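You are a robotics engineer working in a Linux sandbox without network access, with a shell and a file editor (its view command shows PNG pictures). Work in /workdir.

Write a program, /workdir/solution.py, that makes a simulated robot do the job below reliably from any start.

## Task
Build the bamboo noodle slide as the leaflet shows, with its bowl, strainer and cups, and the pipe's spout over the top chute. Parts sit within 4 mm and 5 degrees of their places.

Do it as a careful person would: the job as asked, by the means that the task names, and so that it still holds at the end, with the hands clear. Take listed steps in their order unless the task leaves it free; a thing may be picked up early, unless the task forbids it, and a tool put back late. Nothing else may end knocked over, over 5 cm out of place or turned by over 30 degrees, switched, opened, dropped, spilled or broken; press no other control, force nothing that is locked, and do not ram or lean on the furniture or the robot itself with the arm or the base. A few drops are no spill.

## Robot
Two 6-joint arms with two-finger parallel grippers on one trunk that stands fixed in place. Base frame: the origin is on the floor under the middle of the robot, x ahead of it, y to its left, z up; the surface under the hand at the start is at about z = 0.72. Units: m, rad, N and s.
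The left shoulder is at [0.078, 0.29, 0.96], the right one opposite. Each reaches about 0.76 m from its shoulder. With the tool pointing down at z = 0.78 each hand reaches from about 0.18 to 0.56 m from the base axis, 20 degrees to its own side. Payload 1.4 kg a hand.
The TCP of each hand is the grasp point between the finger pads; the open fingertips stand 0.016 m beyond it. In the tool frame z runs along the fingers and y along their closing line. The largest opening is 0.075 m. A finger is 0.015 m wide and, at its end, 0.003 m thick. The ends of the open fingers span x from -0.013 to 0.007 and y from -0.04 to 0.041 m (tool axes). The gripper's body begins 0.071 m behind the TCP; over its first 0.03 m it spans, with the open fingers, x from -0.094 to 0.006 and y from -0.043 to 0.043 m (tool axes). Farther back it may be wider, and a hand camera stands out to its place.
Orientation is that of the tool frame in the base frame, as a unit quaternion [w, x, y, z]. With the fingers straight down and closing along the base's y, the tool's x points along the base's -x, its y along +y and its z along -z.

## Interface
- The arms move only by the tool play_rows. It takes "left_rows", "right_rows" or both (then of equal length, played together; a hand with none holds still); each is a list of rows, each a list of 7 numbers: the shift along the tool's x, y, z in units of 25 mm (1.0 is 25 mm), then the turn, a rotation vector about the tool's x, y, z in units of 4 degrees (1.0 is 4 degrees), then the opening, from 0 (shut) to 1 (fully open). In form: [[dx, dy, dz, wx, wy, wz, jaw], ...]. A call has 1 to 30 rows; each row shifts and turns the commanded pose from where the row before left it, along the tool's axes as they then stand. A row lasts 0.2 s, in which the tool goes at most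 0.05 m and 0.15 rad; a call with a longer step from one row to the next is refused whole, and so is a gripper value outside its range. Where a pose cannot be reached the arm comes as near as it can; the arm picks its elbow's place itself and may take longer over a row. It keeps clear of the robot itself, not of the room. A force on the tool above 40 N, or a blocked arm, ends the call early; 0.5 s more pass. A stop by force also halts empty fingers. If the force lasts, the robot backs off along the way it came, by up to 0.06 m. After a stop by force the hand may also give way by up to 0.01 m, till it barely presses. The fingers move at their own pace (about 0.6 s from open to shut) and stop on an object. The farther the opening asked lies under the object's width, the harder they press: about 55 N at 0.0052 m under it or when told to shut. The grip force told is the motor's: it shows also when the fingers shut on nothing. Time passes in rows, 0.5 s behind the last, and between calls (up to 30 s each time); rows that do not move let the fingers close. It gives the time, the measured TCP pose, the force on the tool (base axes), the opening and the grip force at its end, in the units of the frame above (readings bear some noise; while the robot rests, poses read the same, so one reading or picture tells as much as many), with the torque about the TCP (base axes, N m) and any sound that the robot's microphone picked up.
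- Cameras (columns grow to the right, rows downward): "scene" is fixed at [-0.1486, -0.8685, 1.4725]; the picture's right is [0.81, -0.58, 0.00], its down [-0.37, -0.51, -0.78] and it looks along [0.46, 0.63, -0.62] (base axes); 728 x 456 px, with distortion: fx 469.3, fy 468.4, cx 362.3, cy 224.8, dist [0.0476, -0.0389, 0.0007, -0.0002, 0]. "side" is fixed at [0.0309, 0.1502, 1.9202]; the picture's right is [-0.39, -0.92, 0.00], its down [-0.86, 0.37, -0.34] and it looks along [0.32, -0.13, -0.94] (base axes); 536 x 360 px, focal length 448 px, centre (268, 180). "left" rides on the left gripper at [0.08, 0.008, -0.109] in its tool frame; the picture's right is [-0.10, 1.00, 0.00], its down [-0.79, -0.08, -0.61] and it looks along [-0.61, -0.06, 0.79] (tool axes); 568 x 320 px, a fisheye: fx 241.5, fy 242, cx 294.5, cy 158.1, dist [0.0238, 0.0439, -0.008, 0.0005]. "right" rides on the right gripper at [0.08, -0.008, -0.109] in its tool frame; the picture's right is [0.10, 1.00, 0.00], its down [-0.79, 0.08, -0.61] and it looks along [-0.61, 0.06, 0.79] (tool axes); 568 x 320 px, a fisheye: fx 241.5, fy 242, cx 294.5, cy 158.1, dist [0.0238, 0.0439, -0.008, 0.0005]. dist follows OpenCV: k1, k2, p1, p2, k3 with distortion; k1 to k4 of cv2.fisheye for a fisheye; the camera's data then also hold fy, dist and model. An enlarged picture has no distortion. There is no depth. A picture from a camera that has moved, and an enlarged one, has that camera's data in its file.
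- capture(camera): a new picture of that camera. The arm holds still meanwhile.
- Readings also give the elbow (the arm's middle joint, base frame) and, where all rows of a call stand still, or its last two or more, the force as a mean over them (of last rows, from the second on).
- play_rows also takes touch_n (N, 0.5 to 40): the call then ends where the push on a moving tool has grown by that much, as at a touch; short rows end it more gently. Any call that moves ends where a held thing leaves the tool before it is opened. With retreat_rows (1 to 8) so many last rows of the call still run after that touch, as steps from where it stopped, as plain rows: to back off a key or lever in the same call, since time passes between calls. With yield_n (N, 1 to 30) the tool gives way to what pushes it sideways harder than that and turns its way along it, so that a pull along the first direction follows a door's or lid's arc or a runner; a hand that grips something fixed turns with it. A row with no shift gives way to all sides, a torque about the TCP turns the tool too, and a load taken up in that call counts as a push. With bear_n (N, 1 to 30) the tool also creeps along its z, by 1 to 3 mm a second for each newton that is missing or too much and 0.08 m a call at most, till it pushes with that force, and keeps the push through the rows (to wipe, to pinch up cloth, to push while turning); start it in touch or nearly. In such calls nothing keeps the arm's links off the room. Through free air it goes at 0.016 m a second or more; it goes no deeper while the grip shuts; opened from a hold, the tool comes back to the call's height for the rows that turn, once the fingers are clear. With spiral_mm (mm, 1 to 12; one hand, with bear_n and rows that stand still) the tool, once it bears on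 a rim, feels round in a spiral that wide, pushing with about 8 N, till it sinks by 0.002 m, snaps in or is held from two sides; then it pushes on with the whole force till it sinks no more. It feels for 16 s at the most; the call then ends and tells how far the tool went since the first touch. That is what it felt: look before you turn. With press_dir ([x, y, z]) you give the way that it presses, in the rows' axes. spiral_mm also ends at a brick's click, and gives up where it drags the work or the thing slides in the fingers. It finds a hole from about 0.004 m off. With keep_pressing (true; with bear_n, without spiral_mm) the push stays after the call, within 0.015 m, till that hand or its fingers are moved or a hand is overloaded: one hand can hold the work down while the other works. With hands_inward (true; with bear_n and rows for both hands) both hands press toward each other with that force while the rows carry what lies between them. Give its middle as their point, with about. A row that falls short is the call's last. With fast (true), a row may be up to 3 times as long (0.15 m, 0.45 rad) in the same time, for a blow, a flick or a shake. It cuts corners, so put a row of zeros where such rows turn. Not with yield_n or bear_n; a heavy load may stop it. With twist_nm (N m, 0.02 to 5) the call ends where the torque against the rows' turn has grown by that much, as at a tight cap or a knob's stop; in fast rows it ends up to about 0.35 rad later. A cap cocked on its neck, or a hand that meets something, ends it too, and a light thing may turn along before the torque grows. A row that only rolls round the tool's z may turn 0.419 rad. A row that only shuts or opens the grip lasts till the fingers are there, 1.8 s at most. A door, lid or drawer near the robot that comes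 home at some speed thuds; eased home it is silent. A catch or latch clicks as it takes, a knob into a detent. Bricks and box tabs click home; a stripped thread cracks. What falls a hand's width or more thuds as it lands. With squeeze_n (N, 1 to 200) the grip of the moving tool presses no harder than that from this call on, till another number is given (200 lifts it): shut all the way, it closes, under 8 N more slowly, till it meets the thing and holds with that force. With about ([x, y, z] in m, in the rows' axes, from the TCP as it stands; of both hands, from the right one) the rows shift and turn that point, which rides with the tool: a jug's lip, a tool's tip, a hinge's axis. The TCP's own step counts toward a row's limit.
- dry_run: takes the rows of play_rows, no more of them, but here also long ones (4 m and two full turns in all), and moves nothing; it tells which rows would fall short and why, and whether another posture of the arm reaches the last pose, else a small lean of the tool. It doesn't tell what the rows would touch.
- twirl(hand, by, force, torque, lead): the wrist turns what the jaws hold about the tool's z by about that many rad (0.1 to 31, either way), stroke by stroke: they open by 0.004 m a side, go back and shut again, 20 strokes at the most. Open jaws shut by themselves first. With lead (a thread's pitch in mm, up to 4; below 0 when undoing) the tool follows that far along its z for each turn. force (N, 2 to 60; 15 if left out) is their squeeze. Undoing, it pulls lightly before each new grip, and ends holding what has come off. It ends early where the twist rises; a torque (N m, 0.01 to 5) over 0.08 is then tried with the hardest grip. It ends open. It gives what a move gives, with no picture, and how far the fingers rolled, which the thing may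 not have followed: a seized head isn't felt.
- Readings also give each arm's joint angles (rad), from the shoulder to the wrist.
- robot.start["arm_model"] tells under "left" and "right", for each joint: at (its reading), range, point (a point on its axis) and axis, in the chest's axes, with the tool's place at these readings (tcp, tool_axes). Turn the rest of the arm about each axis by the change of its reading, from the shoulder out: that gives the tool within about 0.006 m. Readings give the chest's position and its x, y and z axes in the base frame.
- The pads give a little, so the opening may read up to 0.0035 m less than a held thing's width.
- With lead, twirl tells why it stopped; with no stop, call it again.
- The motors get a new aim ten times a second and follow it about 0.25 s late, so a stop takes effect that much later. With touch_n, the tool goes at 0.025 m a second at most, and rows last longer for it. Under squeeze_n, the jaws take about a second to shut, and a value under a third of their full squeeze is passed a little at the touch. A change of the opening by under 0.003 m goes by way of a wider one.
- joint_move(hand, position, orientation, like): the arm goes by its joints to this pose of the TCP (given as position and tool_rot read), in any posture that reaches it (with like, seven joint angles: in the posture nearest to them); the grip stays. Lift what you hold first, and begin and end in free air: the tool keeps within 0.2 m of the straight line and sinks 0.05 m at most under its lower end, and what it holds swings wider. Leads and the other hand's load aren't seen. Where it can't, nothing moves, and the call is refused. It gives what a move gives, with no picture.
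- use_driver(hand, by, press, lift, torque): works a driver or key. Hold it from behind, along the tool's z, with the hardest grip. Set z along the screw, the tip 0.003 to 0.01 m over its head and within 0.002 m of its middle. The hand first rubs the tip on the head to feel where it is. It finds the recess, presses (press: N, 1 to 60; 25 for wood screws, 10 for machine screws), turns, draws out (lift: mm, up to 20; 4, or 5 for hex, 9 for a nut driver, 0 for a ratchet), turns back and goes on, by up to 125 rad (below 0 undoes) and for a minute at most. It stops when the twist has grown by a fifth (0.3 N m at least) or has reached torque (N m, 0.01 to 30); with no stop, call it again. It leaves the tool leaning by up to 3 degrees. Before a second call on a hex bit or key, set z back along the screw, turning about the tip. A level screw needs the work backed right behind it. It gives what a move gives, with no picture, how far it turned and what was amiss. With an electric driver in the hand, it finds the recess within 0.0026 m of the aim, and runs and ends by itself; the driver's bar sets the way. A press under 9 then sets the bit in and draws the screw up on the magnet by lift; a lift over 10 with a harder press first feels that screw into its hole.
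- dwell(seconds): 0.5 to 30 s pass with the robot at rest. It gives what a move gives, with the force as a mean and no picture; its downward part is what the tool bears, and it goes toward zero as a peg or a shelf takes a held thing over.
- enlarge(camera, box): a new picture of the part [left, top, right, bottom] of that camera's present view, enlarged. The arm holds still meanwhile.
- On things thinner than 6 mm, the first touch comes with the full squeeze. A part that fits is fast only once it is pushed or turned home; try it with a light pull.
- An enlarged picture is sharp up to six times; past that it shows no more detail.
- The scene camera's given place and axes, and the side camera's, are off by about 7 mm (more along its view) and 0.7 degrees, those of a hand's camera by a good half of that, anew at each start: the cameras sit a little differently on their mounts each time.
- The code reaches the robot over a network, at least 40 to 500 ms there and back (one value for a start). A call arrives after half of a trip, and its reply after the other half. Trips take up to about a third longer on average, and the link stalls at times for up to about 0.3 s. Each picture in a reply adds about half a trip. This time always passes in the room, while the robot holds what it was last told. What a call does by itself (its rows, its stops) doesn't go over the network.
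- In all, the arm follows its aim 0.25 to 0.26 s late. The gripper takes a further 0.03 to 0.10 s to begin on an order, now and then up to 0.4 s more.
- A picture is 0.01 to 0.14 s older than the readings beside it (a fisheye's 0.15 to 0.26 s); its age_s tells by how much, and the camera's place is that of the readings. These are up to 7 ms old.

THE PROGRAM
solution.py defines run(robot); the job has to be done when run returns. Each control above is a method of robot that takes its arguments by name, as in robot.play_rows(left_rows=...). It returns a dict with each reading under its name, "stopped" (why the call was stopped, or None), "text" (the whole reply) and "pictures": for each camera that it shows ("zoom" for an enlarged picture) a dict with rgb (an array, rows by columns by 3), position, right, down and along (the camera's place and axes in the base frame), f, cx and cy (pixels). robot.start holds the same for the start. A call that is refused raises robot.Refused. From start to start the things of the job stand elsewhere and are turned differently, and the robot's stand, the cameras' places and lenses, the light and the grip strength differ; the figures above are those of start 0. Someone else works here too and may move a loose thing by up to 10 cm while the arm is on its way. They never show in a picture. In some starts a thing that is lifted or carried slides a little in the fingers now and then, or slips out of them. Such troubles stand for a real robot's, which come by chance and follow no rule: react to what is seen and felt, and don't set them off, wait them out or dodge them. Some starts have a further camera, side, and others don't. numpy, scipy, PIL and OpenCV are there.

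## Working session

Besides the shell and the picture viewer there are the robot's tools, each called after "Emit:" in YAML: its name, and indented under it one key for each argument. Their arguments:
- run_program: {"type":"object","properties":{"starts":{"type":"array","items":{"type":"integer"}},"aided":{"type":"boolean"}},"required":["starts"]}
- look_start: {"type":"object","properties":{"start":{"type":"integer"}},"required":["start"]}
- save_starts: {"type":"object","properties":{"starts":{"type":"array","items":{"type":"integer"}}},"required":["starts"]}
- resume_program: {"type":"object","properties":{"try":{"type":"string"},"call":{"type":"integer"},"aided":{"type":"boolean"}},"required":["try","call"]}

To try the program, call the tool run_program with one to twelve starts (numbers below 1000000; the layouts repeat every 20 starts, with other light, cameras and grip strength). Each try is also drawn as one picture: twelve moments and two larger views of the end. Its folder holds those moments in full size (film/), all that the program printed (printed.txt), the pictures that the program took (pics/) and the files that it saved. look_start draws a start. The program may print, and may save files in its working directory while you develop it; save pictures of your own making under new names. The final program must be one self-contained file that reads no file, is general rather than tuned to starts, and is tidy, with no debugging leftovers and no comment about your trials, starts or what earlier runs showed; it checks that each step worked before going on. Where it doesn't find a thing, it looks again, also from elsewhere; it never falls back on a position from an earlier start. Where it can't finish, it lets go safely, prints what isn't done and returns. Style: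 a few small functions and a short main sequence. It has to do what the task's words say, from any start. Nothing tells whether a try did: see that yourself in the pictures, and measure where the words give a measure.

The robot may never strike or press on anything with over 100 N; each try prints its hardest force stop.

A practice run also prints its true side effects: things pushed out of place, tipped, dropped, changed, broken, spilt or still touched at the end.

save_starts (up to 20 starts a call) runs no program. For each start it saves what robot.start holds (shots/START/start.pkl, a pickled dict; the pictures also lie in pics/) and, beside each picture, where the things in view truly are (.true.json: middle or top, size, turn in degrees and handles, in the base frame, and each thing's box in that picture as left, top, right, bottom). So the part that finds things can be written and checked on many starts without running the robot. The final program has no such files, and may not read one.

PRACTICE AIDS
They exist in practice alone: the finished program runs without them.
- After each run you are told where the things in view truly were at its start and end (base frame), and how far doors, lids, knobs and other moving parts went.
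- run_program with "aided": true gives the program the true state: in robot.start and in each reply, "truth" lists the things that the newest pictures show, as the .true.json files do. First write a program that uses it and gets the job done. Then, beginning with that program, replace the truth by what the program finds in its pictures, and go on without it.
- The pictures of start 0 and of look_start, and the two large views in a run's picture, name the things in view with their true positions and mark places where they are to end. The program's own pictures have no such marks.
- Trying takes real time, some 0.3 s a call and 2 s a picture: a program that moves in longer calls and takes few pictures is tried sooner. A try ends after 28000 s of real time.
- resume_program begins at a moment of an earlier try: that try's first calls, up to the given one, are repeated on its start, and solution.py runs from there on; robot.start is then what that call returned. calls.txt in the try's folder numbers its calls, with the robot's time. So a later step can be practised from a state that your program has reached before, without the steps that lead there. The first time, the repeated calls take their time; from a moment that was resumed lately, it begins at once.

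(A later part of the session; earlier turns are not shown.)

```bash
cd /workdir; cat src/p1_geom.py src/p2_mesh.py src/p3_shapes.py
```

```text
"""Builds the bamboo noodle slide in the order that its leaflet shows.

Every part has a model. Pictures are matched against the models' edges, which gives the places
of the parts, the true place of each camera, and how a part sits in the hand.
"""
import collections
import contextlib
import functools
import itertools

import cv2
import numpy as np
from scipy.linalg import block_diag
from scipy.ndimage import binary_dilation, binary_opening
from scipy.spatial import Delaunay, cKDTree
from scipy.spatial.transform import Rotation

# ---------------------------------------------------------------- frames

X, Y, Z = np.eye(3)
inv, norm = np.linalg.inv, np.linalg.norm


def shift(x=0.0, y=0.0, z=0.0):
    T = np.zeros(np.broadcast(x, y, z).shape + (4, 4)) + np.eye(4)
    T[..., 0, 3], T[..., 1, 3], T[..., 2, 3] = x, y, z
    return T


def turn(axis, angle):
    """Frames turned about the x (0), y (1) or z (2) axis."""
    angle = np.asarray(angle, float)
    T = np.zeros(angle.shape + (4, 4))
    i, j = (axis + 1) % 3, (axis + 2) % 3
    T[..., 3, 3] = T[..., axis, axis] = 1
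    T[..., i, i] = T[..., j, j] = np.cos(angle)
    T[..., j, i] = np.sin(angle)
    T[..., i, j] = -np.sin(angle)
    return T


def frame(six):
    """Frames, each of a shift and a rotation vector."""
    six = np.array(six, float)
    T = np.zeros(six.shape[:-1] + (4, 4))
    T[..., :3, :3] = Rotation.from_rotvec(six[..., 3:]).as_matrix()
    T[..., :3, 3], T[..., 3, 3] = six[..., :3], 1
    return T


def unframe(T):
    return np.concatenate([T[..., :3, 3], Rotation.from_matrix(T[..., :3, :3]).as_rotvec()], -1)


def apply(T, points):
    return np.asarray(points) @ np.swapaxes(T[..., :3, :3], -1, -2) + (T[:3, 3] if T.ndim == 2 else T[..., None, :3, 3])


def unit(v):
    return v / np.maximum(norm(v, axis=-1, keepdims=True), 1e-12)


def yaw_of(T):
    return np.arctan2(T[1, 0] - T[0, 1], T[0, 0] + T[1, 1])


def wrap(angle):
    return (angle + np.pi) % (2 * np.pi) - np.pi


# ---------------------------------------------------------------- the arms' kinematics

SIDE = {"left": 1.0, "right": -1.0}
JOINT_LOW = np.array([-2.583, -1.536, 0.035, -1.536, 0.035, -2.059])
JOINT_HIGH = np.array([3.019, 2.059, 3.054, 1.536, 3.107, 2.059])


def links(hand, q):
    """Frames of the six links; the last is the tool's."""
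    q, s = np.asarray(q, float), -SIDE[hand]
    a = shift(0.06, -0.3 * s, 0.96) @ turn(2, s * q[..., 0])
    b = a @ shift(0.02) @ turn(1, q[..., 1])
    c = b @ shift(z=0.264) @ turn(1, q[..., 2])
    d = c @ shift(-0.06, 0, 0.245) @ turn(1, q[..., 3])
    e = d @ shift(z=0.074) @ turn(0, s * (q[..., 4] - np.pi / 2))
    return a, b, c, d, e, e @ turn(2, s * q[..., 5]) @ shift(0.044, 0, 0.1663)


def forward(hand, q):
    return links(hand, q)[-1]


def inverse(hand, T):
    """Joint angles for tool frames; NaN where the arm is too short."""
    s, R = -SIDE[hand], T[..., :3, :3]
    wrist = T[..., :3, 3] - 0.044 * R[..., 0] - 0.1663 * R[..., 2] - [0.06, -0.3 * s, 0.96]
    swing = np.arctan2(wrist[..., 1], wrist[..., 0])
    M = turn(2, -swing)[..., :3, :3] @ R
    pitch = np.arctan2(M[..., 0, 2], M[..., 2, 2]) % (2 * np.pi)
    r = np.hypot(wrist[..., 0], wrist[..., 1]) - 0.02 - 0.074 * np.sin(pitch)
    z = wrist[..., 2] - 0.074 * np.cos(pitch)
    upper, fore = 0.264, np.hypot(0.06, 0.245)
    with np.errstate(invalid="ignore"):
        bend = np.arccos((r * r + z * z - upper ** 2 - fore ** 2) / (2 * upper * fore))
    shoulder = np.arctan2(r, z) - np.arctan2(fore * np.sin(bend), upper + fore * np.cos(bend))
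    elbow = bend + np.arctan2(0.06, 0.245)
    return np.stack([s * swing, shoulder, elbow, pitch - shoulder - elbow,
                     np.pi / 2 - s * np.arcsin(np.clip(M[..., 1, 2], -1, 1)),
                     s * np.arctan2(M[..., 1, 0], M[..., 1, 1])], -1)


# ---------------------------------------------------------------- meshes

class Mesh:
    """Quads with a colour each. Flat ones lie under everything else and are drawn first."""

    def __init__(self, grids):
        """grids: (points[rows, columns, 3], a colour for each strip between rows, flat)."""
        quads = [np.stack([g[:-1, :-1], g[:-1, 1:], g[1:, 1:], g[1:, :-1]], 2).reshape(-1, 4, 3) for g, _, _ in grids]
        self.grids, self.quads = grids, np.concatenate(quads)
        self.colour = np.concatenate([np.repeat(np.array(c, float), g.shape[1] - 1, 0) for g, c, _ in grids])
        self.flat = np.concatenate([np.full(len(q), flat) for q, (_, _, flat) in zip(quads, grids)])
        self.normal = unit(np.cross(self.quads[:, 2] - self.quads[:, 0], self.quads[:, 3] - self.quads[:, 1]))
        self.centre = self.quads.mean(1)
        self._find_edges()

    def _find_edges(self):
        ends = np.stack([self.quads, np.roll(self.quads, -1, 1)], 2).reshape(-1, 2, 3)
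        faces = {}
        for k in np.flatnonzero(norm(ends[:, 0] - ends[:, 1], axis=1) > 1e-6):
            faces.setdefault(tuple(np.round(ends[k].sum(0) * 2e5 + 0.123).astype(int)), []).append(k)
        pairs = np.array([(v[0], v[-1]) for v in faces.values()])
        self.edge_index, self.edges, self.sides = pairs[:, 0], ends[pairs[:, 0]], pairs // 4
        a, b = self.sides.T
        self.marked = ((a == b) | ((self.normal[a] * self.normal[b]).sum(1) < 0.8)
                       | (self.colour[a] != self.colour[b]).any(1))

    @functools.cache
    def cloud(self, spacing):
        """Points on the surface, about that far apart."""
        u, v = np.mgrid[0:1:6j, 0:1:6j].reshape(2, -1)
        points = (np.c_[(1 - u) * (1 - v), u * (1 - v), u * v, (1 - u) * v] @ self.quads).reshape(-1, 3)
        return points[np.unique(np.round(points / spacing), axis=0, return_index=True)[1]]


def lathe(profile, at=np.eye(4), sides=24, flat=False):
    """A turned shape. profile: (radius mm, height mm, colour up to the next point), solid on its left."""
    rows, colours = [], []
    for (r0, z0, colour), (r1, z1, _) in zip(profile, profile[1:]):
        pieces = int(np.hypot(r1 - r0, z1 - z0) / 14) + 1
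        rows += list(np.linspace((r0, z0), (r1, z1), pieces, endpoint=False))
        colours += [colour] * pieces
    r, z = np.array(rows + [profile[-1][:2]]).T[:, :, None] / 1000
    angle = np.linspace(0, 2 * np.pi, sides + 1)
    return [(apply(at, np.stack([r * np.cos(angle), r * np.sin(angle), z + 0 * angle], -1)), colours, flat)]


def sheet(corners, colour, step, flat):
    """A quad, its corners counter-clockwise as seen from outside, cut into small ones."""
    a, b, c, d = np.array(corners, float)
    columns, rows = (int(norm(e - a) / step + 1e-6) + 2 for e in (b, d))
    return [(np.linspace(np.linspace(a, b, columns), np.linspace(d, c, columns), rows), [colour] * (rows - 1), flat)]


def stack(levels, colour, step=0.0207, flat=False):
    """The solid through rectangles, each given as (z, x from, x to, y from, y to) in mm, from below."""
    rings = [np.array([(a, c, z), (b, c, z), (b, d, z), (a, d, z)]) / 1000 for z, a, b, c, d in levels]
    walls = [[low[i - 1], low[i], high[i], high[i - 1]] for low, high in zip(rings, rings[1:]) for i in range(4)]
    return sum((sheet(face, colour, step, flat) for face in walls + [rings[-1], rings[0][::-1]]), [])


# ---------------------------------------------------------------- the kit (its measures are in mm)

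TABLE = 0.72
GREY, WHITE, BLACK = (190, 190, 190), (195, 195, 195), (60, 60, 60)
WOOD, PALE, CREAM, BROWN, WICKER = (135, 98, 80), (205, 183, 150), (265, 245, 205), (115, 83, 66), (110, 92, 62)
GREEN, NODE, PITH, GLAZE = (122, 145, 82), (65, 88, 48), (190, 177, 136), (76, 90, 122)
BANDS = {"red": (162, 64, 58), "yellow": (200, 160, 57), "blue": (57, 75, 138), "pipe": (185, 182, 180)}
LENGTHS = {"red": 44, "yellow": 94, "blue": 144, "pipe": 236}
DECKS = {"base": (400, 216, 19), "holder": (104, 220, 14)}
# Of two sockets, the first is under the closed end of their chute.
SOCKETS = {"red": [(-76.3, -54), (53.7, -54)], "yellow": [(97.8, 65.1), (-13.6, -1.7)],
           "blue": [(-109.1, 75.7), (20.9, 75.7)], "pipe": [(-175.9, 75.7)]}
RINGS = {"cup": [(-165, -72.1), (-165, -2.1)], "bowl": [(142.4, -51)]}
HOLDER_SOCKETS = [(x, y) for x in (-29, 29) for y in (-87, -29, 29, 87)][:-1]
CHUTE_FEET = (-85, 45)
CHUTE_AXIS = shift(z=0.0465) @ turn(1, np.radians(5))
STRAINER_SEAT = 0.016
# Height, then back and front edge, then inner and outer face, in the tool's frame.
FINGER = np.array([(-58, -94, 5, 4, 25), (-46, -92, 4, 4, 25), (-28, -50, 4, 3, 17.8),
                   (-12, -33, 4.8, 1.5, 9.5), (4, -15.6, 5.9, 0, 4.8), (16, -4.4, 6.2, 0, 2.7)])


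def dim(colour, share):
    return tuple(share * c for c in colour)


def spot(xy, z=0.0):
    return shift(xy[0] / 1000, xy[1] / 1000, z / 1000)


def ring(xy, outer, inner, foot, top, colour):
    return lathe([(outer, foot, colour), (outer, top, colour), (inner, top, dim(colour, 0.75)), (inner, foot, None)], spot(xy))


def base_shape():
    grids = stack([(2, -200, 200, -108, 108), (17, -200, 200, -108, 108), (19, -198, 198, -106, 106)], WOOD, flat=True)
    for kind, colour in BANDS.items():
        for xy in SOCKETS[kind]:
            grids += lathe([(18, 19, colour), (18, 35, colour), (13.9, 35, colour), (12.4, 33.5, dim(colour, 0.5)),
                            (12.4, 19, dim(WOOD, 0.3)), (0, 19, None)], spot(xy))
    for kind, outer in (("cup", 27.1), ("bowl", 38.1)):
        for xy in RINGS[kind]:
            grids += ring(xy, outer, outer - 4.7, 19, 24, PALE)
    return grids


def holder_shape():
    deck = stack([(0, -52, 52, -110, 110), (14, -52, 52, -110, 110)], dim(PALE, 0.8), flat=True)
    return sum((ring(xy, 18, 13.5, 14, 28, dim(PALE, 0.9)) for xy in HOLDER_SOCKETS), deck)


def cane_shape(kind):
    top = LENGTHS[kind]
    profile = [(0, 0, GREEN), (10.4, 0, GREEN), (12, 3.5, GREEN), (12, 22, BANDS[kind]), (12, 36, GREEN)]
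    for z in range(70, top - 10, 55):
        profile += [(12, z - 2, NODE), (12, z + 2, GREEN)]
    if kind != "pipe":
        return lathe(profile + [(12, top, GREEN), (6, top, CREAM), (6, top + 9, CREAM), (4, top + 11.5, CREAM), (0, top + 11.5, None)])
    return lathe(profile + [(12, top, GREEN), (0, top, None)]) + spout_shape()


def spout_shape():
    return lathe([(6.6, 9, CREAM), (6.6, 57.7, CREAM), (0, 57.7, None)], shift(z=0.2235) @ turn(1, np.radians(99)), 16)


def cup_shape():
    return lathe([(0, 0, WHITE), (21.2, 0, WHITE), (24.7, 36, BANDS["blue"]), (25.2, 42, WHITE), (26, 50, dim(WHITE, 1.1)),
                  (22.9, 50, dim(WHITE, 0.67)), (18.1, 5, dim(WHITE, 0.4)), (0, 5, None)], sides=32)


def bowl_shape():
    return lathe([(0, 0, GLAZE), (32.5, 0, GLAZE), (32.5, 7, GLAZE), (41, 9, GLAZE), (49, 42, GLAZE),
                  (46, 42, (155, 166, 176)), (28.5, 4.5, (140, 148, 156)), (0, 4.5, None)], sides=32)


def strainer_shape():
    return lathe([(0, 0, WICKER), (28.6, 0, WICKER), (36.4, 12, WICKER), (43.2, 26, PALE), (50, 26, PALE), (50, 34, dim(CREAM, 0.92)),
                  (39.6, 34, dim(PALE, 0.8)), (39.6, 26.5, WICKER), (32.4, 14, WICKER), (26.6, 3, WICKER), (0, 3, None)], sides=32)


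def chute_shape():
    """A sloping half pipe on two feet, closed at its upper end."""
    angle, rim = np.linspace(0, np.pi, 13), dim(CREAM, 0.92)

    def arc(radius, x, depth=1):
        return apply(CHUTE_AXIS, np.c_[x + 0 * angle, -radius * np.cos(angle), -depth * radius * np.sin(angle)] / 1000)

    xs = np.r_[np.linspace(-125, -10.8, 9), np.linspace(-9.2, 125, 10)]
    outer, inner = np.array([arc(23, x) for x in xs]), np.array([arc(19, max(x, -120.4)) for x in xs])
    skin = [*outer, *inner[::-1], arc(19, -120.4, 0), arc(23, -125, 0), outer[0]]
    grids = [(np.array(skin), [GREEN] * 8 + [NODE] + [GREEN] * 9 + [rim] + [PITH] * 18 + [dim(PITH, 0.9), rim, rim], False),
             (np.array([outer[:, 0], inner[:, 0]]), [rim], False), (np.array([inner[:, -1], outer[:, -1]]), [rim], False)]
    for x in CHUTE_FEET:
        grids += lathe([(7, 8, dim(BROWN, 0.4)), (7, 0, BROWN), (15.6, 0, BROWN), (15.6, 26.5 - 0.0875 * x, None)], spot((x, 0)))
    return grids


def leaflet_shape():
    """The sheet as it leans on its stand, with a patch for its title and for each figure."""
    patches = [(-197, 4, 270, 289, dim(GREY, 0.9))]
    for row, column in np.ndindex(3, 4):
        dark = (row, column) in ((0, 2), (0, 3), (2, 0))
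        patches.append((100 * column - 193, 100 * column - 107, 88 * row + 16, 88 * row + 58, (130, 112, 95) if dark else (195, 183, 170)))
    grids = stack([(-2, -210, 210, 0, 297), (0, -210, 210, 0, 297)], dim(WHITE, 1.35), 0.025, flat=True)
    for *edges, colour in patches:
        grids += stack([(0, *edges), (0.5, *edges)], colour, 0.05)
    return [(apply(shift(z=0.004) @ turn(0, np.radians(60)), points), *rest) for points, *rest in grids]


SHAPES = {"leaflet": leaflet_shape, "base": base_shape, "holder": holder_shape, "cup": cup_shape, "bowl": bowl_shape, "strainer": strainer_shape,
          "chute": chute_shape, "spout": spout_shape, **{kind: functools.partial(cane_shape, kind) for kind in LENGTHS}}
MESHES = {kind: Mesh(shape()) for kind, shape in SHAPES.items()}
ROUND = ("cup", "bowl", "strainer", "red", "yellow", "blue")

# ---------------------------------------------------------------- the robot's shape

# Link, the two ends in that link's frame (mm), radius (mm), colour.
LIMBS = [(1, (0, 0, 20), (0, 0, 264), 42, WHITE), (2, (-60, 0, 10), (-60, 0, 245), 38, WHITE),
         (3, (0, 0, 0), (0, 0, 74), 36, BLACK), (3, (0, 0, 74), (-56, 0, 74), 38, BLACK),
         (5, (-44, 0, -170), (-44, 0, -100), 32, BLACK), (5, (-20, 0, -118), (75, 0, -118), 10, BLACK),
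         (5, (86, -8, -118), (86, 8, -118), 19, BLACK)]
SLAB = (-0.085, -0.435, 0.80), (0.165, 0.435, 0.862)


def limb_mesh(a, b, radius, colour):
    along = np.subtract(b, a)
    axes = Rotation.align_vectors(along, Z)[0].as_rotvec()
    end, reach = norm(along), 0.7 * radius
    return Mesh(lathe([(0, -reach, colour), (radius, -reach, colour), (radius, end + reach, colour), (0, end + reach, None)],
                      frame([*np.divide(a, 1000), *axes]), 10))


@functools.cache
def hand_mesh(gap_mm):
    """The two fingers at that opening."""
    grids = []
    for side in (1, -1):
        levels = [(z, back, front, *sorted(side * (gap_mm / 2 + np.array(faces)))) for z, back, front, *faces in FINGER]
        grids += stack(levels, BLACK, 1)
    return Mesh(grids)


@functools.cache
def hand_balls(gap_mm):
    """Balls that fill the fingers and their rack, as rows of x, y, z and radius in the tool's frame."""
    balls = [(x, y, -69, 14) for x in np.linspace(-83, -5, 5) for y in np.linspace(-50, 50, 6)]
    for z in (14, 9, 3, -4, -12, -21, -30, -39, -48):
        back, front, inner, outer = (np.interp(z, FINGER[:, 0], column) for column in FINGER.T[1:])
        radius = max(2.5, (outer - inner) / 2)
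        for x in np.linspace(back + radius, front - radius, int((front - back) / (radius + 3.5)) + 1):
            balls += [(x, side * (gap_mm / 2 + inner + radius), z, radius) for side in (1, -1)]
    return np.array(balls) / 1000


LIMB_MESHES = [(limb[0], limb_mesh(*limb[1:])) for limb in LIMBS]
LIMB_MESHES.append((5, Mesh(stack([(-82, -94, 6, -50, 50), (-56, -94, 8, -55, 55)], BLACK, 0.03))))
LIMB_BALLS = [(link, np.linspace((*a, radius), (*b, radius), int(norm(np.subtract(b, a)) / radius) + 2) / 1000)
              for link, a, b, radius, _ in LIMBS]
```

```bash
cd /workdir; cat src/p4_view.py src/p5_belief.py
```

```text
# ---------------------------------------------------------------- pictures

TONES = np.array([[1, -1, 0], [0.5, 0.5, -1], [0.2, 0.2, 0.2]], np.float32)
Solid = collections.namedtuple("Solid", "mesh pose")


def tones(rgb):
    """Two hues and a brightness whose differences depend on neither exposure nor colour cast."""
    return np.log(np.asarray(rgb, np.float32) + 12) @ TONES.T


def camera_frame(picture):
    T = shift(*picture["position"])
    T[:3, :3] = Rotation.from_matrix(np.array([picture[k] for k in ("right", "down", "along")]).T).as_matrix()
    return T


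def blurred(image, sigma):
    return cv2.GaussianBlur(np.asarray(image, np.float32), (0, 0), sigma)


def sample(image, pixels):
    flat = np.asarray(pixels, np.float32).reshape(len(pixels), -1, 2)
    found = cv2.remap(image, flat, None, cv2.INTER_LINEAR, borderMode=cv2.BORDER_REPLICATE)
    return found.reshape(pixels.shape[:-1] + found.shape[2:])


class View:
    """A picture, the frame of its camera, and the limbs of the robot that may hide things in it."""

    def __init__(self, picture, pose, blockers=()):
        self.picture, self.pose, self.blockers = picture, pose, list(blockers)
        self.size = np.array(picture["rgb"].shape[1::-1])
        self.focal = np.array([picture["f"], picture.get("fy", picture["f"])])
        self.middle = np.array([picture["cx"], picture["cy"]])
        self.fisheye = picture.get("model") == "fisheye"
        self.rgb = blurred(picture["rgb"], 0.7)

    def pixels(self, P):
        """Pixels of points given in the camera's frame."""
        k = np.asarray(self.picture.get("dist", np.zeros(5)))
        if self.fisheye:
            r = np.maximum(np.hypot(P[..., :1], P[..., 1:2]), 1e-9)
            angle = np.minimum(np.arctan2(r, P[..., 2:]), 1.7)
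            p = P[..., :2] / r * angle * np.polyval([*k[3::-1], 1], angle ** 2)
        else:
            p = P[..., :2] / np.maximum(P[..., 2:], 1e-3)
            if np.any(k):
                r2 = np.minimum(p[..., :1] ** 2 + p[..., 1:] ** 2, 1.2)
                p = p * (np.polyval([k[4], k[1], k[0], 1], r2) + 2 * (p @ k[[3, 2]])[..., None]) + r2 * k[[3, 2]]
        return p * self.focal + self.middle

    def project(self, points):
        return self.pixels(apply(inv(self.pose), points))

    def shows(self, pixels, border=3):
        inside = ((pixels >= border) & (pixels < self.size - 1 - border)).all(-1)
        return inside & (norm((pixels - self.middle) / self.focal, axis=-1) < 1.1) if self.fisheye else inside


class Sketch:
    """What a view should show of some solids, face by face."""

    def __init__(self, view, solids):
        self.view, self.solids = view, [Solid(s.mesh, s.pose) for s in [*solids, *view.blockers]]
        self.frames = [inv(view.pose) @ s.pose for s in self.solids]
        meshes = [s.mesh for s in self.solids]
        quads = np.concatenate([apply(T, m.quads) for T, m in zip(self.frames, meshes)])
        self.normal = np.concatenate([m.normal @ T[:3, :3].T for T, m in zip(self.frames, meshes)])
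        light = 0.8 + 0.2 * self.normal @ view.pose[2, :3]
        self.colour = np.vstack([np.concatenate([m.colour for m in meshes]) * light[:, None], GREY])
        self.owner = np.r_[np.repeat(np.arange(len(meshes)), [len(m.quads) for m in meshes]), -1]
        centre, corners = quads.mean(1), view.pixels(quads)
        self.offset = (centre * self.normal).sum(1)
        self.front = self.offset < 0
        shown = np.flatnonzero(self.front & (quads[..., 2] > 0.015).all(1)
                               & (corners.max(1) > 0).all(1) & (corners.min(1) < view.size).all(1))
        self.flat = np.r_[np.concatenate([m.flat for m in meshes]), True]
        depth = norm(centre, axis=1) + 10 * self.flat[:-1]
        corners = np.round(np.clip(corners, -3e4, 3e4) * 8).astype(np.int32)
        self.faces = np.full(view.size[::-1], -1, np.int32)
        for face in shown[np.argsort(-depth[shown])]:
            cv2.fillConvexPoly(self.faces, corners[face], int(face), 8, 3)

    def face_at(self, pixels):
        u, v = np.moveaxis(np.clip(np.round(pixels), 0, self.view.size - 1).astype(int), -1, 0)
        return self.faces[v, u]

    def clear_to(self, seen, face):
        """Whether these faces leave those points (in the camera's frame) in sight."""
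        behind = self.offset[face] - (self.normal[face] * seen).sum(-1)
        return (face < 0) | (behind < 0.0015 + 2.2 * norm(seen, axis=-1) / self.view.focal[0])

    def edges(self, index, most=300):
        """Points on a solid's visible edges, the edges' normals in the picture, and the step in tone across."""
        view, mesh, T = self.view, self.solids[index].mesh, self.frames[index]
        a, b = self.front[self.owner[:-1] == index][mesh.sides].T
        ends = mesh.edges[(a != b) | (a & mesh.marked)]
        ends = ends[(apply(T, ends)[..., 2] > 0.015).all(1)]
        along = np.diff(view.pixels(apply(T, ends)), axis=1)[:, 0]
        lengths = np.minimum(norm(along, axis=1), 300)
        marks = np.arange(1.5, lengths.sum() - 1, 3)
        k = np.searchsorted(np.cumsum(lengths), marks)
        points = ends[k, 1] + ((np.cumsum(lengths)[k] - marks) / lengths[k])[:, None] * (ends[k, 0] - ends[k, 1])
        seen, normals = apply(T, points), unit(along[k]) @ [[0, 1], [-1, 0]]
        pixels = view.pixels(seen)
        before, on, after = faces = np.array([self.face_at(pixels + d * normals) for d in (-1.6, 0, 1.6)])
        step = tones(self.colour[after]) - tones(self.colour[before])
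        good = np.flatnonzero(view.shows(pixels) & ((self.owner[before] == index) | (self.owner[after] == index))
                              & self.clear_to(seen, faces).all(0) & (norm(step, axis=1) > 0.06))
        good = good[np.linspace(0, len(good) - 1, min(most, len(good))).astype(int)]
        return points[good], normals[good], step[good]


def likeness(found, expected):
    """How well steps in tone match the expected ones: 0 to 1."""
    size = norm(expected, axis=-1)
    along = np.maximum((found * expected).sum(-1) / size, 0)
    return along ** 3 / (((found * found).sum(-1) + 1e-6) * (along + 0.3 * size + 0.02))


def match_edges(view, pixels, normals, steps, reach):
    """The offset of the best matching edge near each point, and how well it matches."""
    stride = max(0.5, reach / 12)
    offsets = np.arange(-np.ceil(reach / stride) - 1, np.ceil(reach / stride) + 2) * stride
    line = pixels[:, None] + offsets[:, None] * normals[:, None]
    ahead, behind = (sample(view.rgb, line + s * max(1.3, stride) * normals[:, None]) for s in (1, -1))
    like = likeness(tones(ahead) - tones(behind), steps[:, None])
    sharp = np.where(like > 0.02, norm(ahead - behind, axis=-1), 0)
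    before, here, after = sharp[:, :-2], sharp[:, 1:-1], sharp[:, 2:]
    merit = like[:, 1:-1] * ((here >= before) & (here > after))
    best = np.arange(len(merit)), (merit * np.exp(-(offsets[1:-1] / reach) ** 2)).argmax(1)
    fine = 0.5 * (before - after)[best] / np.minimum((before + after - 2 * here)[best], -1e-9)
    return offsets[1:-1][best[1]] + np.clip(fine, -0.5, 0.5) * stride, merit[best]


class Outline:
    """A solid's edges in one view, to be laid on the picture's by a small change of the solid's frame T."""

    def __init__(self, view, T, spread, points, normals, steps):
        self.view, self.T, self.spread = view, T, spread
        self.points, self.normals, self.steps = points, normals, steps
        self.per_mm = view.focal[0] / norm(T[:3, 3]) / 1000

    def pixels(self, change, every=1):
        return self.view.pixels(apply(self.T @ frame(change), self.points[::every]))

    def slopes(self, change):
        pixels = self.pixels(change + np.eye(7, 6, -1) * 1e-5)
        return pixels[0], (pixels[1:] - pixels[0]) / 1e-5

    def slide(self):
        """Tries all likely shifts across the picture. Gives the best change, and how far edges may still be off."""
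        slopes = self.slopes(np.zeros(6))[1]
        moves = slopes.mean(1)
        scatter = moves.T @ self.spread @ moves + 0.5 * np.eye(2)
        gain = self.spread @ moves @ inv(scatter)
        stride = max(1.3, 0.3 * np.sqrt(np.linalg.eigvalsh(scatter)[1]))
        grid = np.mgrid[-12:13, -12:13].reshape(2, -1).T * stride
        odds = (grid @ inv(scatter) * grid).sum(1)
        changes, every = grid[odds < 13] @ gain.T, len(self.points) // 120 + 1
        image, pixels = tones(blurred(self.view.rgb, 0.5 * stride)), self.pixels(changes, every)
        across = stride * self.normals[::every]
        like = likeness(sample(image, pixels + across) - sample(image, pixels - across), self.steps[::every])
        slopes = (slopes * self.normals).sum(-1)
        left = (slopes * ((self.spread - gain @ moves.T @ self.spread) @ slopes)).sum(0).mean()
        return changes[(like.mean(1) * (1 - odds[odds < 13] / 90)).argmax()], min(2 * np.sqrt(left) + stride, 24)

    def fit(self):
        """Gives the share of edges found, the frame's change, and the picture's evidence as normal equations."""
        change, reach = self.slide()
        last = max(1.6, 0.8 * self.per_mm)
        for reach in np.geomspace(max(reach, 1.5 * last), last, 5 + int(reach > 3 * last) * 2):
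            pixels, slopes = self.slopes(change)
            slopes = (slopes * self.normals).sum(-1)
            offsets, merit = match_edges(self.view, pixels, self.normals, self.steps, reach)
            offsets, trust = offsets + change @ slopes, np.minimum(merit / 0.4, 1) ** 2
            trust = trust * min(1, 40 / (trust.sum() + 1e-9)) / (0.5 + 0.2 * self.per_mm) ** 2
            for _ in range(4):
                weighted = slopes * trust / (1 + (3 * (offsets - change @ slopes) / reach) ** 2)
                H, h = weighted @ slopes.T, weighted @ offsets
                change = np.linalg.solve(np.eye(6) + self.spread @ H, self.spread @ h)
        found = np.mean(np.minimum(merit / 0.25, 1) * (np.abs(offsets - change @ slopes) < 0.6 * last))
        soften = inv(np.eye(6) + H @ self.model_error())
        return found, change, soften @ H, soften @ h

    def model_error(self):
        """What no number of edge points can beat, since the model is a little off."""
        share, ray = 0.0003 / norm(self.points.std(0)), inv(self.T)[:3, 3]
        return block_diag(0.00015 ** 2 * np.eye(3) + np.outer(ray, ray) * share ** 2, (0.6 * share) ** 2 * np.eye(3))


# ---------------------------------------------------------------- what is known, and how well

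def spread_of(across, up, tilt, yaw):
    """Standard deviations of a frame, from mm and degrees."""
    return np.r_[np.array([across, across, up]) / 1000, np.radians([tilt, tilt, yaw])]


class Belief:
    """One Kalman filter over all that is unsure: the arms' errors, the cameras and the things."""

    def __init__(self):
        self.x, self.P = np.zeros(0), np.zeros((0, 0))

    def add(self, spread):
        self.x, self.P = np.r_[self.x, np.zeros(6)], block_diag(self.P, np.diag(np.square(spread)))
        return slice(len(self.x) - 6, len(self.x))

    def loosen(self, slot, spread, keep=1.0):
        self.x[slot] *= keep
        self.P[slot] *= keep
        self.P[:, slot] *= keep
        self.P[slot, slot] += np.diag(np.square(spread))

    def between(self, a, b, point=np.zeros(3)):
        """The frame of b, moved to one of its points, as seen from a; and its slopes by the state."""
        states = self.x + np.eye(len(self.x) + 1, len(self.x), -1) * 1e-5
        T = inv(a.at(states)) @ b.at(states) @ shift(*point)
        return T[0], unframe(inv(T[0]) @ T[1:]).T / 1e-5

    def absorb(self, J, H, h):
        gain = self.P @ J.T @ inv(np.eye(6) + H @ J @ self.P @ J.T)
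        self.x = self.x + gain @ h
        self.P = self.P - gain @ H @ J @ self.P
        self.P = (self.P + self.P.T) / 2


class Thing:
    """A camera or a part, whose frame is estimated: at rest in the room, or riding on a carrier (an arm's tool or the base)."""

    def __init__(self, belief, kind, pose=None, spread=None, carrier=None):
        self.belief, self.kind, self.mesh = belief, kind, MESHES.get(kind)
        self.slot, self.lost, self.anchor, self.carrier = belief.add(np.zeros(6)), pose is None, None, None
        if pose is not None:
            self.put(pose, spread, carrier)

    def put(self, pose, spread, carrier=None):
        """The spread is about the tool's point if an arm carries the thing, and else about the thing's own origin."""
        local = inv(carrier.pose) @ pose if carrier else pose
        self.carrier, self.anchor = carrier, np.eye(4) if isinstance(carrier, Arm) else shift(*local[:3, 3])
        self.offset = inv(self.anchor) @ local
        self.belief.loosen(self.slot, spread, keep=0)

    def loosen(self, spread):
        self.belief.loosen(self.slot, spread)

    def at(self, x):
        local = self.anchor @ frame(x[..., self.slot]) @ self.offset
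        return self.carrier.at(x) @ local if self.carrier else local

    @property
    def pose(self):
        return self.at(self.belief.x)
```

```bash
cd /workdir; cat src/p6_arm.py src/p7_bench.py src/p8_route.py
```

```text
# ---------------------------------------------------------------- the arms

ROW_UNITS = np.repeat([0.025, np.radians(4)], 3)
FULL_GAP = 0.075
# A joint moves once its command leads it by about this much.
FRICTION = np.array([6.5, 22, 14, 14, 11.5, 12]) / 1000
# Its link then trails the reading by about this much, give or take some play.
BACKLASH = np.array([3, 1.5, 0.7, 1, 1.3, 2]) / 1000
PLAY = np.array([1.5, 1.5, 2, 4, 3.5, 6]) / 1000
# A joint sticks unless it moves this far.
RUN_UP = np.array([13, 14, 14, 14, 26, 15]) / 1000


class Setback(Exception):
    """A step did not work out; it may be tried again."""


def row_lengths(hand, path):
    """How much of the longest allowed row each step of a path of joint angles takes."""
    frames = forward(hand, path)
    steps = unframe(inv(frames[:-1]) @ frames[1:])
    return np.maximum(norm(steps[:, :3], axis=1) / 0.05, norm(steps[:, 3:], axis=1) / 0.15)


def along(path, lengths, marks):
    ends = np.r_[0, np.cumsum(lengths + 1e-9)]
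    return np.stack([np.interp(marks, ends, joint) for joint in np.transpose(path)], -1)


class Arm:
    """Moves an arm by where its links truly are, which the filter learns from the pictures."""

    def __init__(self, robot, belief, hand):
        self.robot, self.belief, self.hand, self.held, self.origin = robot, belief, hand, None, None
        self.offsets, self.play = belief.add([0.015, 0.025, 0.025, 0.045, 0.035, 0.035]), belief.add(PLAY)
        self.backlash, self.stand = belief.add(0.2 * BACKLASH + 0.001), belief.add(spread_of(10, 6, 0.6, 0.6))
        self.shoulder, self.opening = shift(0.06, 0.3 * SIDE[hand], 0.96), FULL_GAP
        self.sense, self.flank, self.ran, self.bias, self.doubt = np.zeros((5, 6))
        self.friction, self.reading = FRICTION, np.delete(robot.start[hand + "_joint angles"], 2)
        self.read(robot.start)
        self.command = inverse(hand, self.told)
        self.mount = inv(self.told) @ camera_frame(robot.start["pictures"][hand])

    def read(self, reply):
        self.gap, self.force = reply[self.hand + "_finger_gap"], np.array(reply[self.hand + "_contact_force"])
        self.told = shift(*reply[self.hand + "_position"])
        self.told[:3, :3] = Rotation.from_quat(np.roll(reply[self.hand + "_tool_rot"], -1)).as_matrix()
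        self.moved_to(np.delete(reply[self.hand + "_joint angles"], 2))

    def moved_to(self, reading):
        self.flank, self.reading = np.clip(self.flank + (reading - self.reading) / 0.003, -1, 1), reading

    def seen_from(self, camera):
        """Reads the joints off the place told for the hand's camera. Those that last ran freely show what lead they need."""
        reading = inverse(self.hand, camera @ inv(self.mount))
        if np.isfinite(reading).all():
            self.moved_to(reading)
            gain = self.ran * self.doubt / (self.doubt + 0.003 ** 2)
            lesson = gain * np.clip(self.command - reading - self.bias - self.sense * self.friction, -0.03, 0.03)
            self.friction = np.clip(self.friction + 0.2 * self.sense * lesson, 0.6 * FRICTION, 2 * FRICTION)
            self.bias, self.doubt, self.ran = self.bias + 0.8 * lesson, self.doubt * (1 - gain), np.zeros(6)

    def error(self, x, flank):
        """What a link's true angle has beyond its reading."""
        return x[..., self.offsets] + x[..., self.play] - (BACKLASH + x[..., self.backlash]) * flank

    def joints(self, x=None):
        return self.reading + self.error(self.belief.x if x is None else x, self.flank)

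    def base(self, x=None):
        return self.shoulder @ frame((self.belief.x if x is None else x)[..., self.stand]) @ inv(self.shoulder)

    def at(self, x):
        return self.base(x) @ forward(self.hand, self.joints(x))

    @property
    def pose(self):
        return self.at(self.belief.x)

    @property
    def mesh(self):
        return hand_mesh(round(self.gap * 2000) / 2)

    def limbs(self):
        frames = self.base() @ np.array(links(self.hand, self.joints()))
        return [Solid(mesh, frames[link]) for link, mesh in LIMB_MESHES]

    def solve(self, poses):
        return inverse(self.hand, inv(self.base()) @ poses)

    def slack(self, q):
        """How far true joint angles keep from the joints' ends, and from a stretched elbow."""
        q = q - self.belief.x[self.offsets]
        room = (np.minimum(q - JOINT_LOW, JOINT_HIGH - q) - [0, 0, 0.35, 0, 0.3, 0]) * [1, 1, 0.5, 1, 1, 1]
        return np.nan_to_num(room.min(-1), nan=-1)

    def send(self, commands):
        """Plays commanded joint angles, one set a row, in more rows where a step is too long."""
        path = [self.command]
        for command in np.clip(commands, JOINT_LOW + 0.005, JOINT_HIGH - 0.005):
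            pieces = int(row_lengths(self.hand, [path[-1], command])[0] / 0.93) + 1
            path += list(np.linspace(path[-1], command, pieces + 1)[1:])
        frames = forward(self.hand, path)
        rows = np.c_[unframe(inv(frames[:-1]) @ frames[1:]) / ROW_UNITS, np.full(len(path) - 1, self.opening / FULL_GAP)]
        keep = np.exp(-np.ptp(path, axis=0).max() / 0.3) * 0.95
        self.belief.loosen(self.play, PLAY * np.sqrt(1 - keep ** 2), keep)
        self.bias, self.doubt = self.bias * (0.6 + 0.42 * keep), 0.007 ** 2 + (self.doubt - 0.007 ** 2) * keep
        self.ran = np.zeros(6)
        for first in range(0, len(rows), 30):
            reply = self.robot.play_rows(**{self.hand + "_rows": rows[first:first + 30].tolist()})
            self.command = path[min(first + 30, len(rows))]
            self.read(reply)
            trouble = reply["stopped"] or next((key for key in reply if "out of reach" in key), None)
            if trouble:
                self.sense = np.zeros(6)
                self.reset(self.reading)
                raise Setback(f"the {self.hand} arm was stopped: {trouble}")

    def reset(self, command):
        """Tells the arm a command outright: rows only add to it, so it drifts, and after a stop it is unknown."""
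        self.command, T = command, forward(self.hand, command)
        quaternion = np.roll(Rotation.from_matrix(T[:3, :3]).as_quat(), 1)
        with contextlib.suppress(self.robot.Refused):
            self.read(self.robot.joint_move(hand=self.hand, position=T[:3, 3].tolist(), orientation=quaternion.tolist(),
                                            like=np.insert(command, 2, 0).tolist()))

    def follow(self, path, free=False):
        """Takes the links through these true angles, one set a row, leading each joint by its friction."""
        commands, run = [], np.zeros(6)
        for before, after in zip([self.joints(), *path], path):
            self.sense = np.clip(self.sense + (after - before) / 0.0015, -1, 1)
            run = run * (run * self.sense > 0) + after - before
            commands.append(after - self.error(self.belief.x, self.sense) + self.bias + self.sense * self.friction)
        self.send(commands)
        self.flank, self.ran = np.where(np.abs(run) > 0.012, np.sign(run), self.flank), (np.abs(run) > 0.012) * free

    def travel(self, corners, pace=0.8):
        """Goes through some sets of joint angles, starting and ending gently."""
        corners = [self.joints(), *corners]
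        path = np.concatenate([np.linspace(a, b, 16) for a, b in zip(corners, corners[1:])])
        lengths = np.maximum(row_lengths(self.hand, path), np.abs(np.diff(path, axis=0)).max(1) / 0.15)
        speeds = np.arange(1, 200)
        speeds = next(v for v in (np.minimum(np.minimum(speeds[:n], speeds[:n][::-1] - 0.6) / 4, 1) * pace for n in speeds)
                      if v.sum() >= lengths.sum())
        self.follow(along(path, lengths, np.r_[np.cumsum(speeds) / speeds.sum(), 1] * lengths.sum()))

    def reach(self, poses):
        path = self.solve(poses)
        if self.slack(path).min() < min(-0.03, self.slack(self.joints()) - 0.02):
            raise Setback(f"the {self.hand} arm does not reach there")
        return path

    def straight(self, goal, step):
        """Joint angles along the straight way to a pose, in rows no longer than step that end gently."""
        way = unframe(inv(self.pose) @ goal)
        rows = int(max(norm(way[:3]), 0.15 * norm(way[3:])) / step) + 1
        return self.reach(self.pose @ frame(np.r_[np.arange(1, rows), rows - 0.4, rows - 0.1, rows][:, None] / rows * way))

    def glide(self, goal, step=0.006):
        self.follow(self.straight(goal, step))

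    def run_up(self, goal, side):
        """Comes to rest at a pose nearby in free air, from that side and with all joints running."""
        end, start = self.reach(np.array([goal, shift(*0.01 * side) @ goal]))
        way = np.where((start < end) & [0, 1, 1, 1, 0, 0], -1, 1) * np.maximum(np.abs(start - end), RUN_UP)
        first = self.straight(self.base() @ forward(self.hand, end + way), 0.012)
        self.follow([*first, *(end + np.outer([0.8, 0.6, 0.42, 0.26, 0.13, 0.04, 0, 0], way))], free=True)

    def grip(self, opening):
        self.opening = float(np.clip(opening, 0, FULL_GAP))
        self.send([self.command])
# ---------------------------------------------------------------- looking

KIT = ("base", "chute", "chute", "chute", "strainer", "yellow", "yellow", "blue", "blue", "holder", "leaflet",
       "pipe", "bowl", "red", "red", "cup", "cup")
# A thing is found where a view shows that share of its edges; it is gone where the views show less than the second.
FOUND, GONE = 0.35, 0.27


class Bench:
    """The robot, its cameras and the things before it."""

    def __init__(self, robot):
        self.robot, self.belief, self.dice = robot, Belief(), np.random.default_rng(0)
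        self.arms = {hand: Arm(robot, self.belief, hand) for hand in SIDE}
        self.things = [Thing(self.belief, kind) for kind in KIT]
        self.base, self.cameras, self.table, self.safe = self.things[0], {}, None, None
        self.fixed = [name for name in robot.start["pictures"] if name not in SIDE]
        for name, picture in robot.start["pictures"].items():
            arm = self.arms.get(name)
            pose = arm.pose @ inv(arm.told) @ camera_frame(picture) if arm else camera_frame(picture)
            self.cameras[name] = Thing(self.belief, name, pose, spread_of(3, 3, 0.4, 0.4) if arm else spread_of(9, 9, 0.6, 0.6), arm)

    def known(self, kind=None):
        return [thing for thing in self.things if not thing.lost and kind in (None, thing.kind)]

    def landmarks(self):
        """The base and the posts in it."""
        return [self.base, *(thing for thing in self.known() if thing.kind in LENGTHS and thing.carrier is self.base)]

    def view(self, name, picture=None):
        """A camera's picture with the robot as it stands now; without a picture, just its field of view."""
        limbs = [solid for arm in self.arms.values() for solid in (Solid(arm.mesh, arm.pose), *arm.limbs())]
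        return View(picture or self.robot.start["pictures"][name], self.cameras[name].pose, limbs)

    def picture(self, name, points=None):
        """A new view, enlarged round some points if these are given."""
        picture = None
        if points is not None:
            field = self.view(name)
            pixels = np.clip(field.project(points), 0, field.size)
            middle, half = (pixels.max(0) + pixels.min(0)) / 2, np.maximum(np.ptp(pixels, axis=0) / 2, field.size / 14)
            box = np.clip([middle - half, middle + half], 0, field.size)
            with contextlib.suppress(self.robot.Refused):
                picture = self.robot.enlarge(camera=name, box=box.ravel().tolist())["pictures"]["zoom"]
        picture = picture or self.robot.capture(camera=name)["pictures"][name]
        if name in self.arms:
            self.arms[name].seen_from(camera_frame(picture))
        return self.view(name, picture)

    def sketch(self, view, things):
        return Sketch(view, [*things, *(thing for thing in self.known() if thing not in things)])

    def fit(self, name, sketch, index, thing):
        """The share of a thing's edges that a view shows (NaN if out of sight), and what the filter can learn from them."""
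        points, normals, steps = sketch.edges(index)
        if len(points) < 25:
            return np.nan, None
        T, J = self.belief.between(self.cameras[name], thing, points.mean(0))
        share, _, H, h = Outline(sketch.view, T, J @ self.belief.P @ J.T, points - points.mean(0), normals, steps).fit()
        return share, (J, H, h)

    def learn(self, name, view, things):
        """Fits things (or a hand) in a view and learns from those found. Gives the share of edges found for each in sight."""
        sketch, shares = self.sketch(view, things), {}
        for index, thing in enumerate(things):
            share, lesson = self.fit(name, sketch, index, thing)
            if lesson:
                shares[thing] = share
            if share > FOUND:
                self.belief.absorb(*lesson)
        view.pose = self.cameras[name].pose
        return shares


# ---------------------------------------------------------------- keeping clear

PARKED = np.array([0.0, -0.3, 1.65, 1.3, 1.35, -0.5])
ABOVE_ALL = TABLE + 0.26


def balls_of(arm, q, opening, load=None):
    """Centres and radii of balls that fill an arm at these true joint angles, with its load (points in the tool's frame)."""
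    frames, base = links(arm.hand, q), arm.base()
    groups = [*LIMB_BALLS, (5, hand_balls(round(opening * 1000)))]
    if load is not None:
        groups.append((5, np.c_[load, np.full(len(load), 0.002)]))
    centres = [apply(base @ frames[link], balls[:, :3]) for link, balls in groups]
    return np.concatenate(centres, -2), np.concatenate([balls[:, 3] for _, balls in groups])


def cloud_of(solids, spacing=0.004):
    return np.concatenate([np.full((1, 3), 9.0), *(apply(solid.pose, solid.mesh.cloud(spacing)) for solid in solids)])


class Room:
    """All that an arm has to keep clear of, when the other arm is parked."""

    def __init__(self, bench, without=(), floor=TABLE):
        self.bench, self.floor = bench, floor
        self.things = cKDTree(cloud_of(thing for thing in bench.known() if thing not in without and not isinstance(thing.carrier, Arm)))
        self.others = {hand: cKDTree(balls_of(other, PARKED, FULL_GAP)[0])
                       for hand, other in zip(bench.arms, reversed(bench.arms.values()))}
        self.wall = 0.5 if bench.base.lost else bench.base.pose[1, 3] + 0.64

    def free(self, points):
        """The distance to the nearest thing, to the robot's slab and to the wall, up to 8 cm."""
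        slab = norm(np.maximum(np.maximum(SLAB[0] - points, points - SLAB[1]), 0), axis=-1) - 0.006
        near = self.things.query(points, distance_upper_bound=0.08)[0]
        return np.minimum(np.minimum(near, 0.08), np.minimum(slab, self.wall - points[..., 1]))

    def gaps(self, arm, centres, radii):
        """The room round each ball of an arm: to anything, and to the floor that it is to stay over."""
        other = self.others[arm.hand].query(centres, distance_upper_bound=0.15)[0] - 0.06
        floor = np.where(norm(centres - arm.shoulder[:3, 3], axis=-1) > 0.25, self.floor, TABLE)
        return np.minimum(np.minimum(self.free(centres), other), centres[..., 2] - TABLE) - radii, centres[..., 2] - floor - radii

    def clearance(self, arm, q, opening, load=None):
        return np.stack(self.gaps(arm, *balls_of(arm, q, opening, load)), -1).min(-2)

    def comfort(self, arm, q, opening):
        """The least share that any part of the arm has of the room it should have: the more, the farther from the fingertips."""
        centres, radii = balls_of(arm, q, opening)
        tool = (arm.base() @ forward(arm.hand, q))[..., None, :3, 3]
        return (self.gaps(arm, centres, radii)[0] / np.minimum(0.004 + 0.12 * norm(centres - tool, axis=-1), 0.03)).min(-1)


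def detours(bench, start, goal):
    """Ways from one set of joint angles to another: straight, over the top, then by chance."""
    back = np.array([0, -1.0, 0, 0, 0, 0])
    yield [goal]
    for a, b in sorted(itertools.product((0, 0.12, 0.3, 0.55), repeat=2), key=sum)[1:]:
        yield [start + a * back, goal + b * back, goal]
    for count in range(150):
        shares = bench.dice.uniform((0, 0.55), (0.45, 1))[:, None]
        corners = start + shares * (goal - start) + bench.dice.normal(0, 0.08 + count / 500, (2, 6))
        yield [*(corners + bench.dice.uniform(0, 0.5) * back), goal]


def travel(bench, arm, goal, floor=TABLE):
    """Takes an arm to some true joint angles by a way that keeps it and its load clear of everything."""
    room, start, opening = Room(bench, floor=floor), arm.joints(), max(arm.gap, arm.opening)
    load = apply(inv(arm.pose) @ arm.held.pose, arm.held.mesh.cloud(0.012)) if arm.held else None
    ends = room.clearance(arm, np.array([start, goal]), opening, load)
    least, best = min(0.04, *arm.slack(np.array([start, goal]))) - 0.001, (-np.inf, None)
    for corners in detours(bench, start, goal):
        if arm.slack(np.array(corners)).min() < least:
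            continue
        path = np.concatenate([np.linspace(a, b, 12) for a, b in zip([start, *corners], corners)])
        lengths = row_lengths(arm.hand, path)
        marks = np.linspace([0], [lengths.sum()], int(lengths.sum() / 0.3) + 2)
        need = np.minimum(np.minimum(ends[0] - 0.004 + 0.006 * marks, ends[1] - 0.004 + 0.006 * marks[::-1]), 0.03)
        best = max(best, ((room.clearance(arm, along(path, lengths, marks[:, 0]), opening, load) - need).min(), corners),
                   key=lambda option: option[0])
        if best[0] >= 0:
            break
    if best[0] < -0.008:
        raise Setback(f"the {arm.hand} arm has no free way")
    arm.travel(best[1], 0.6 if arm.held else 0.8)


def park(bench, arm, floor=TABLE):
    if np.abs(arm.joints() - PARKED).max() > 0.15:
        travel(bench, arm, PARKED, floor)
```

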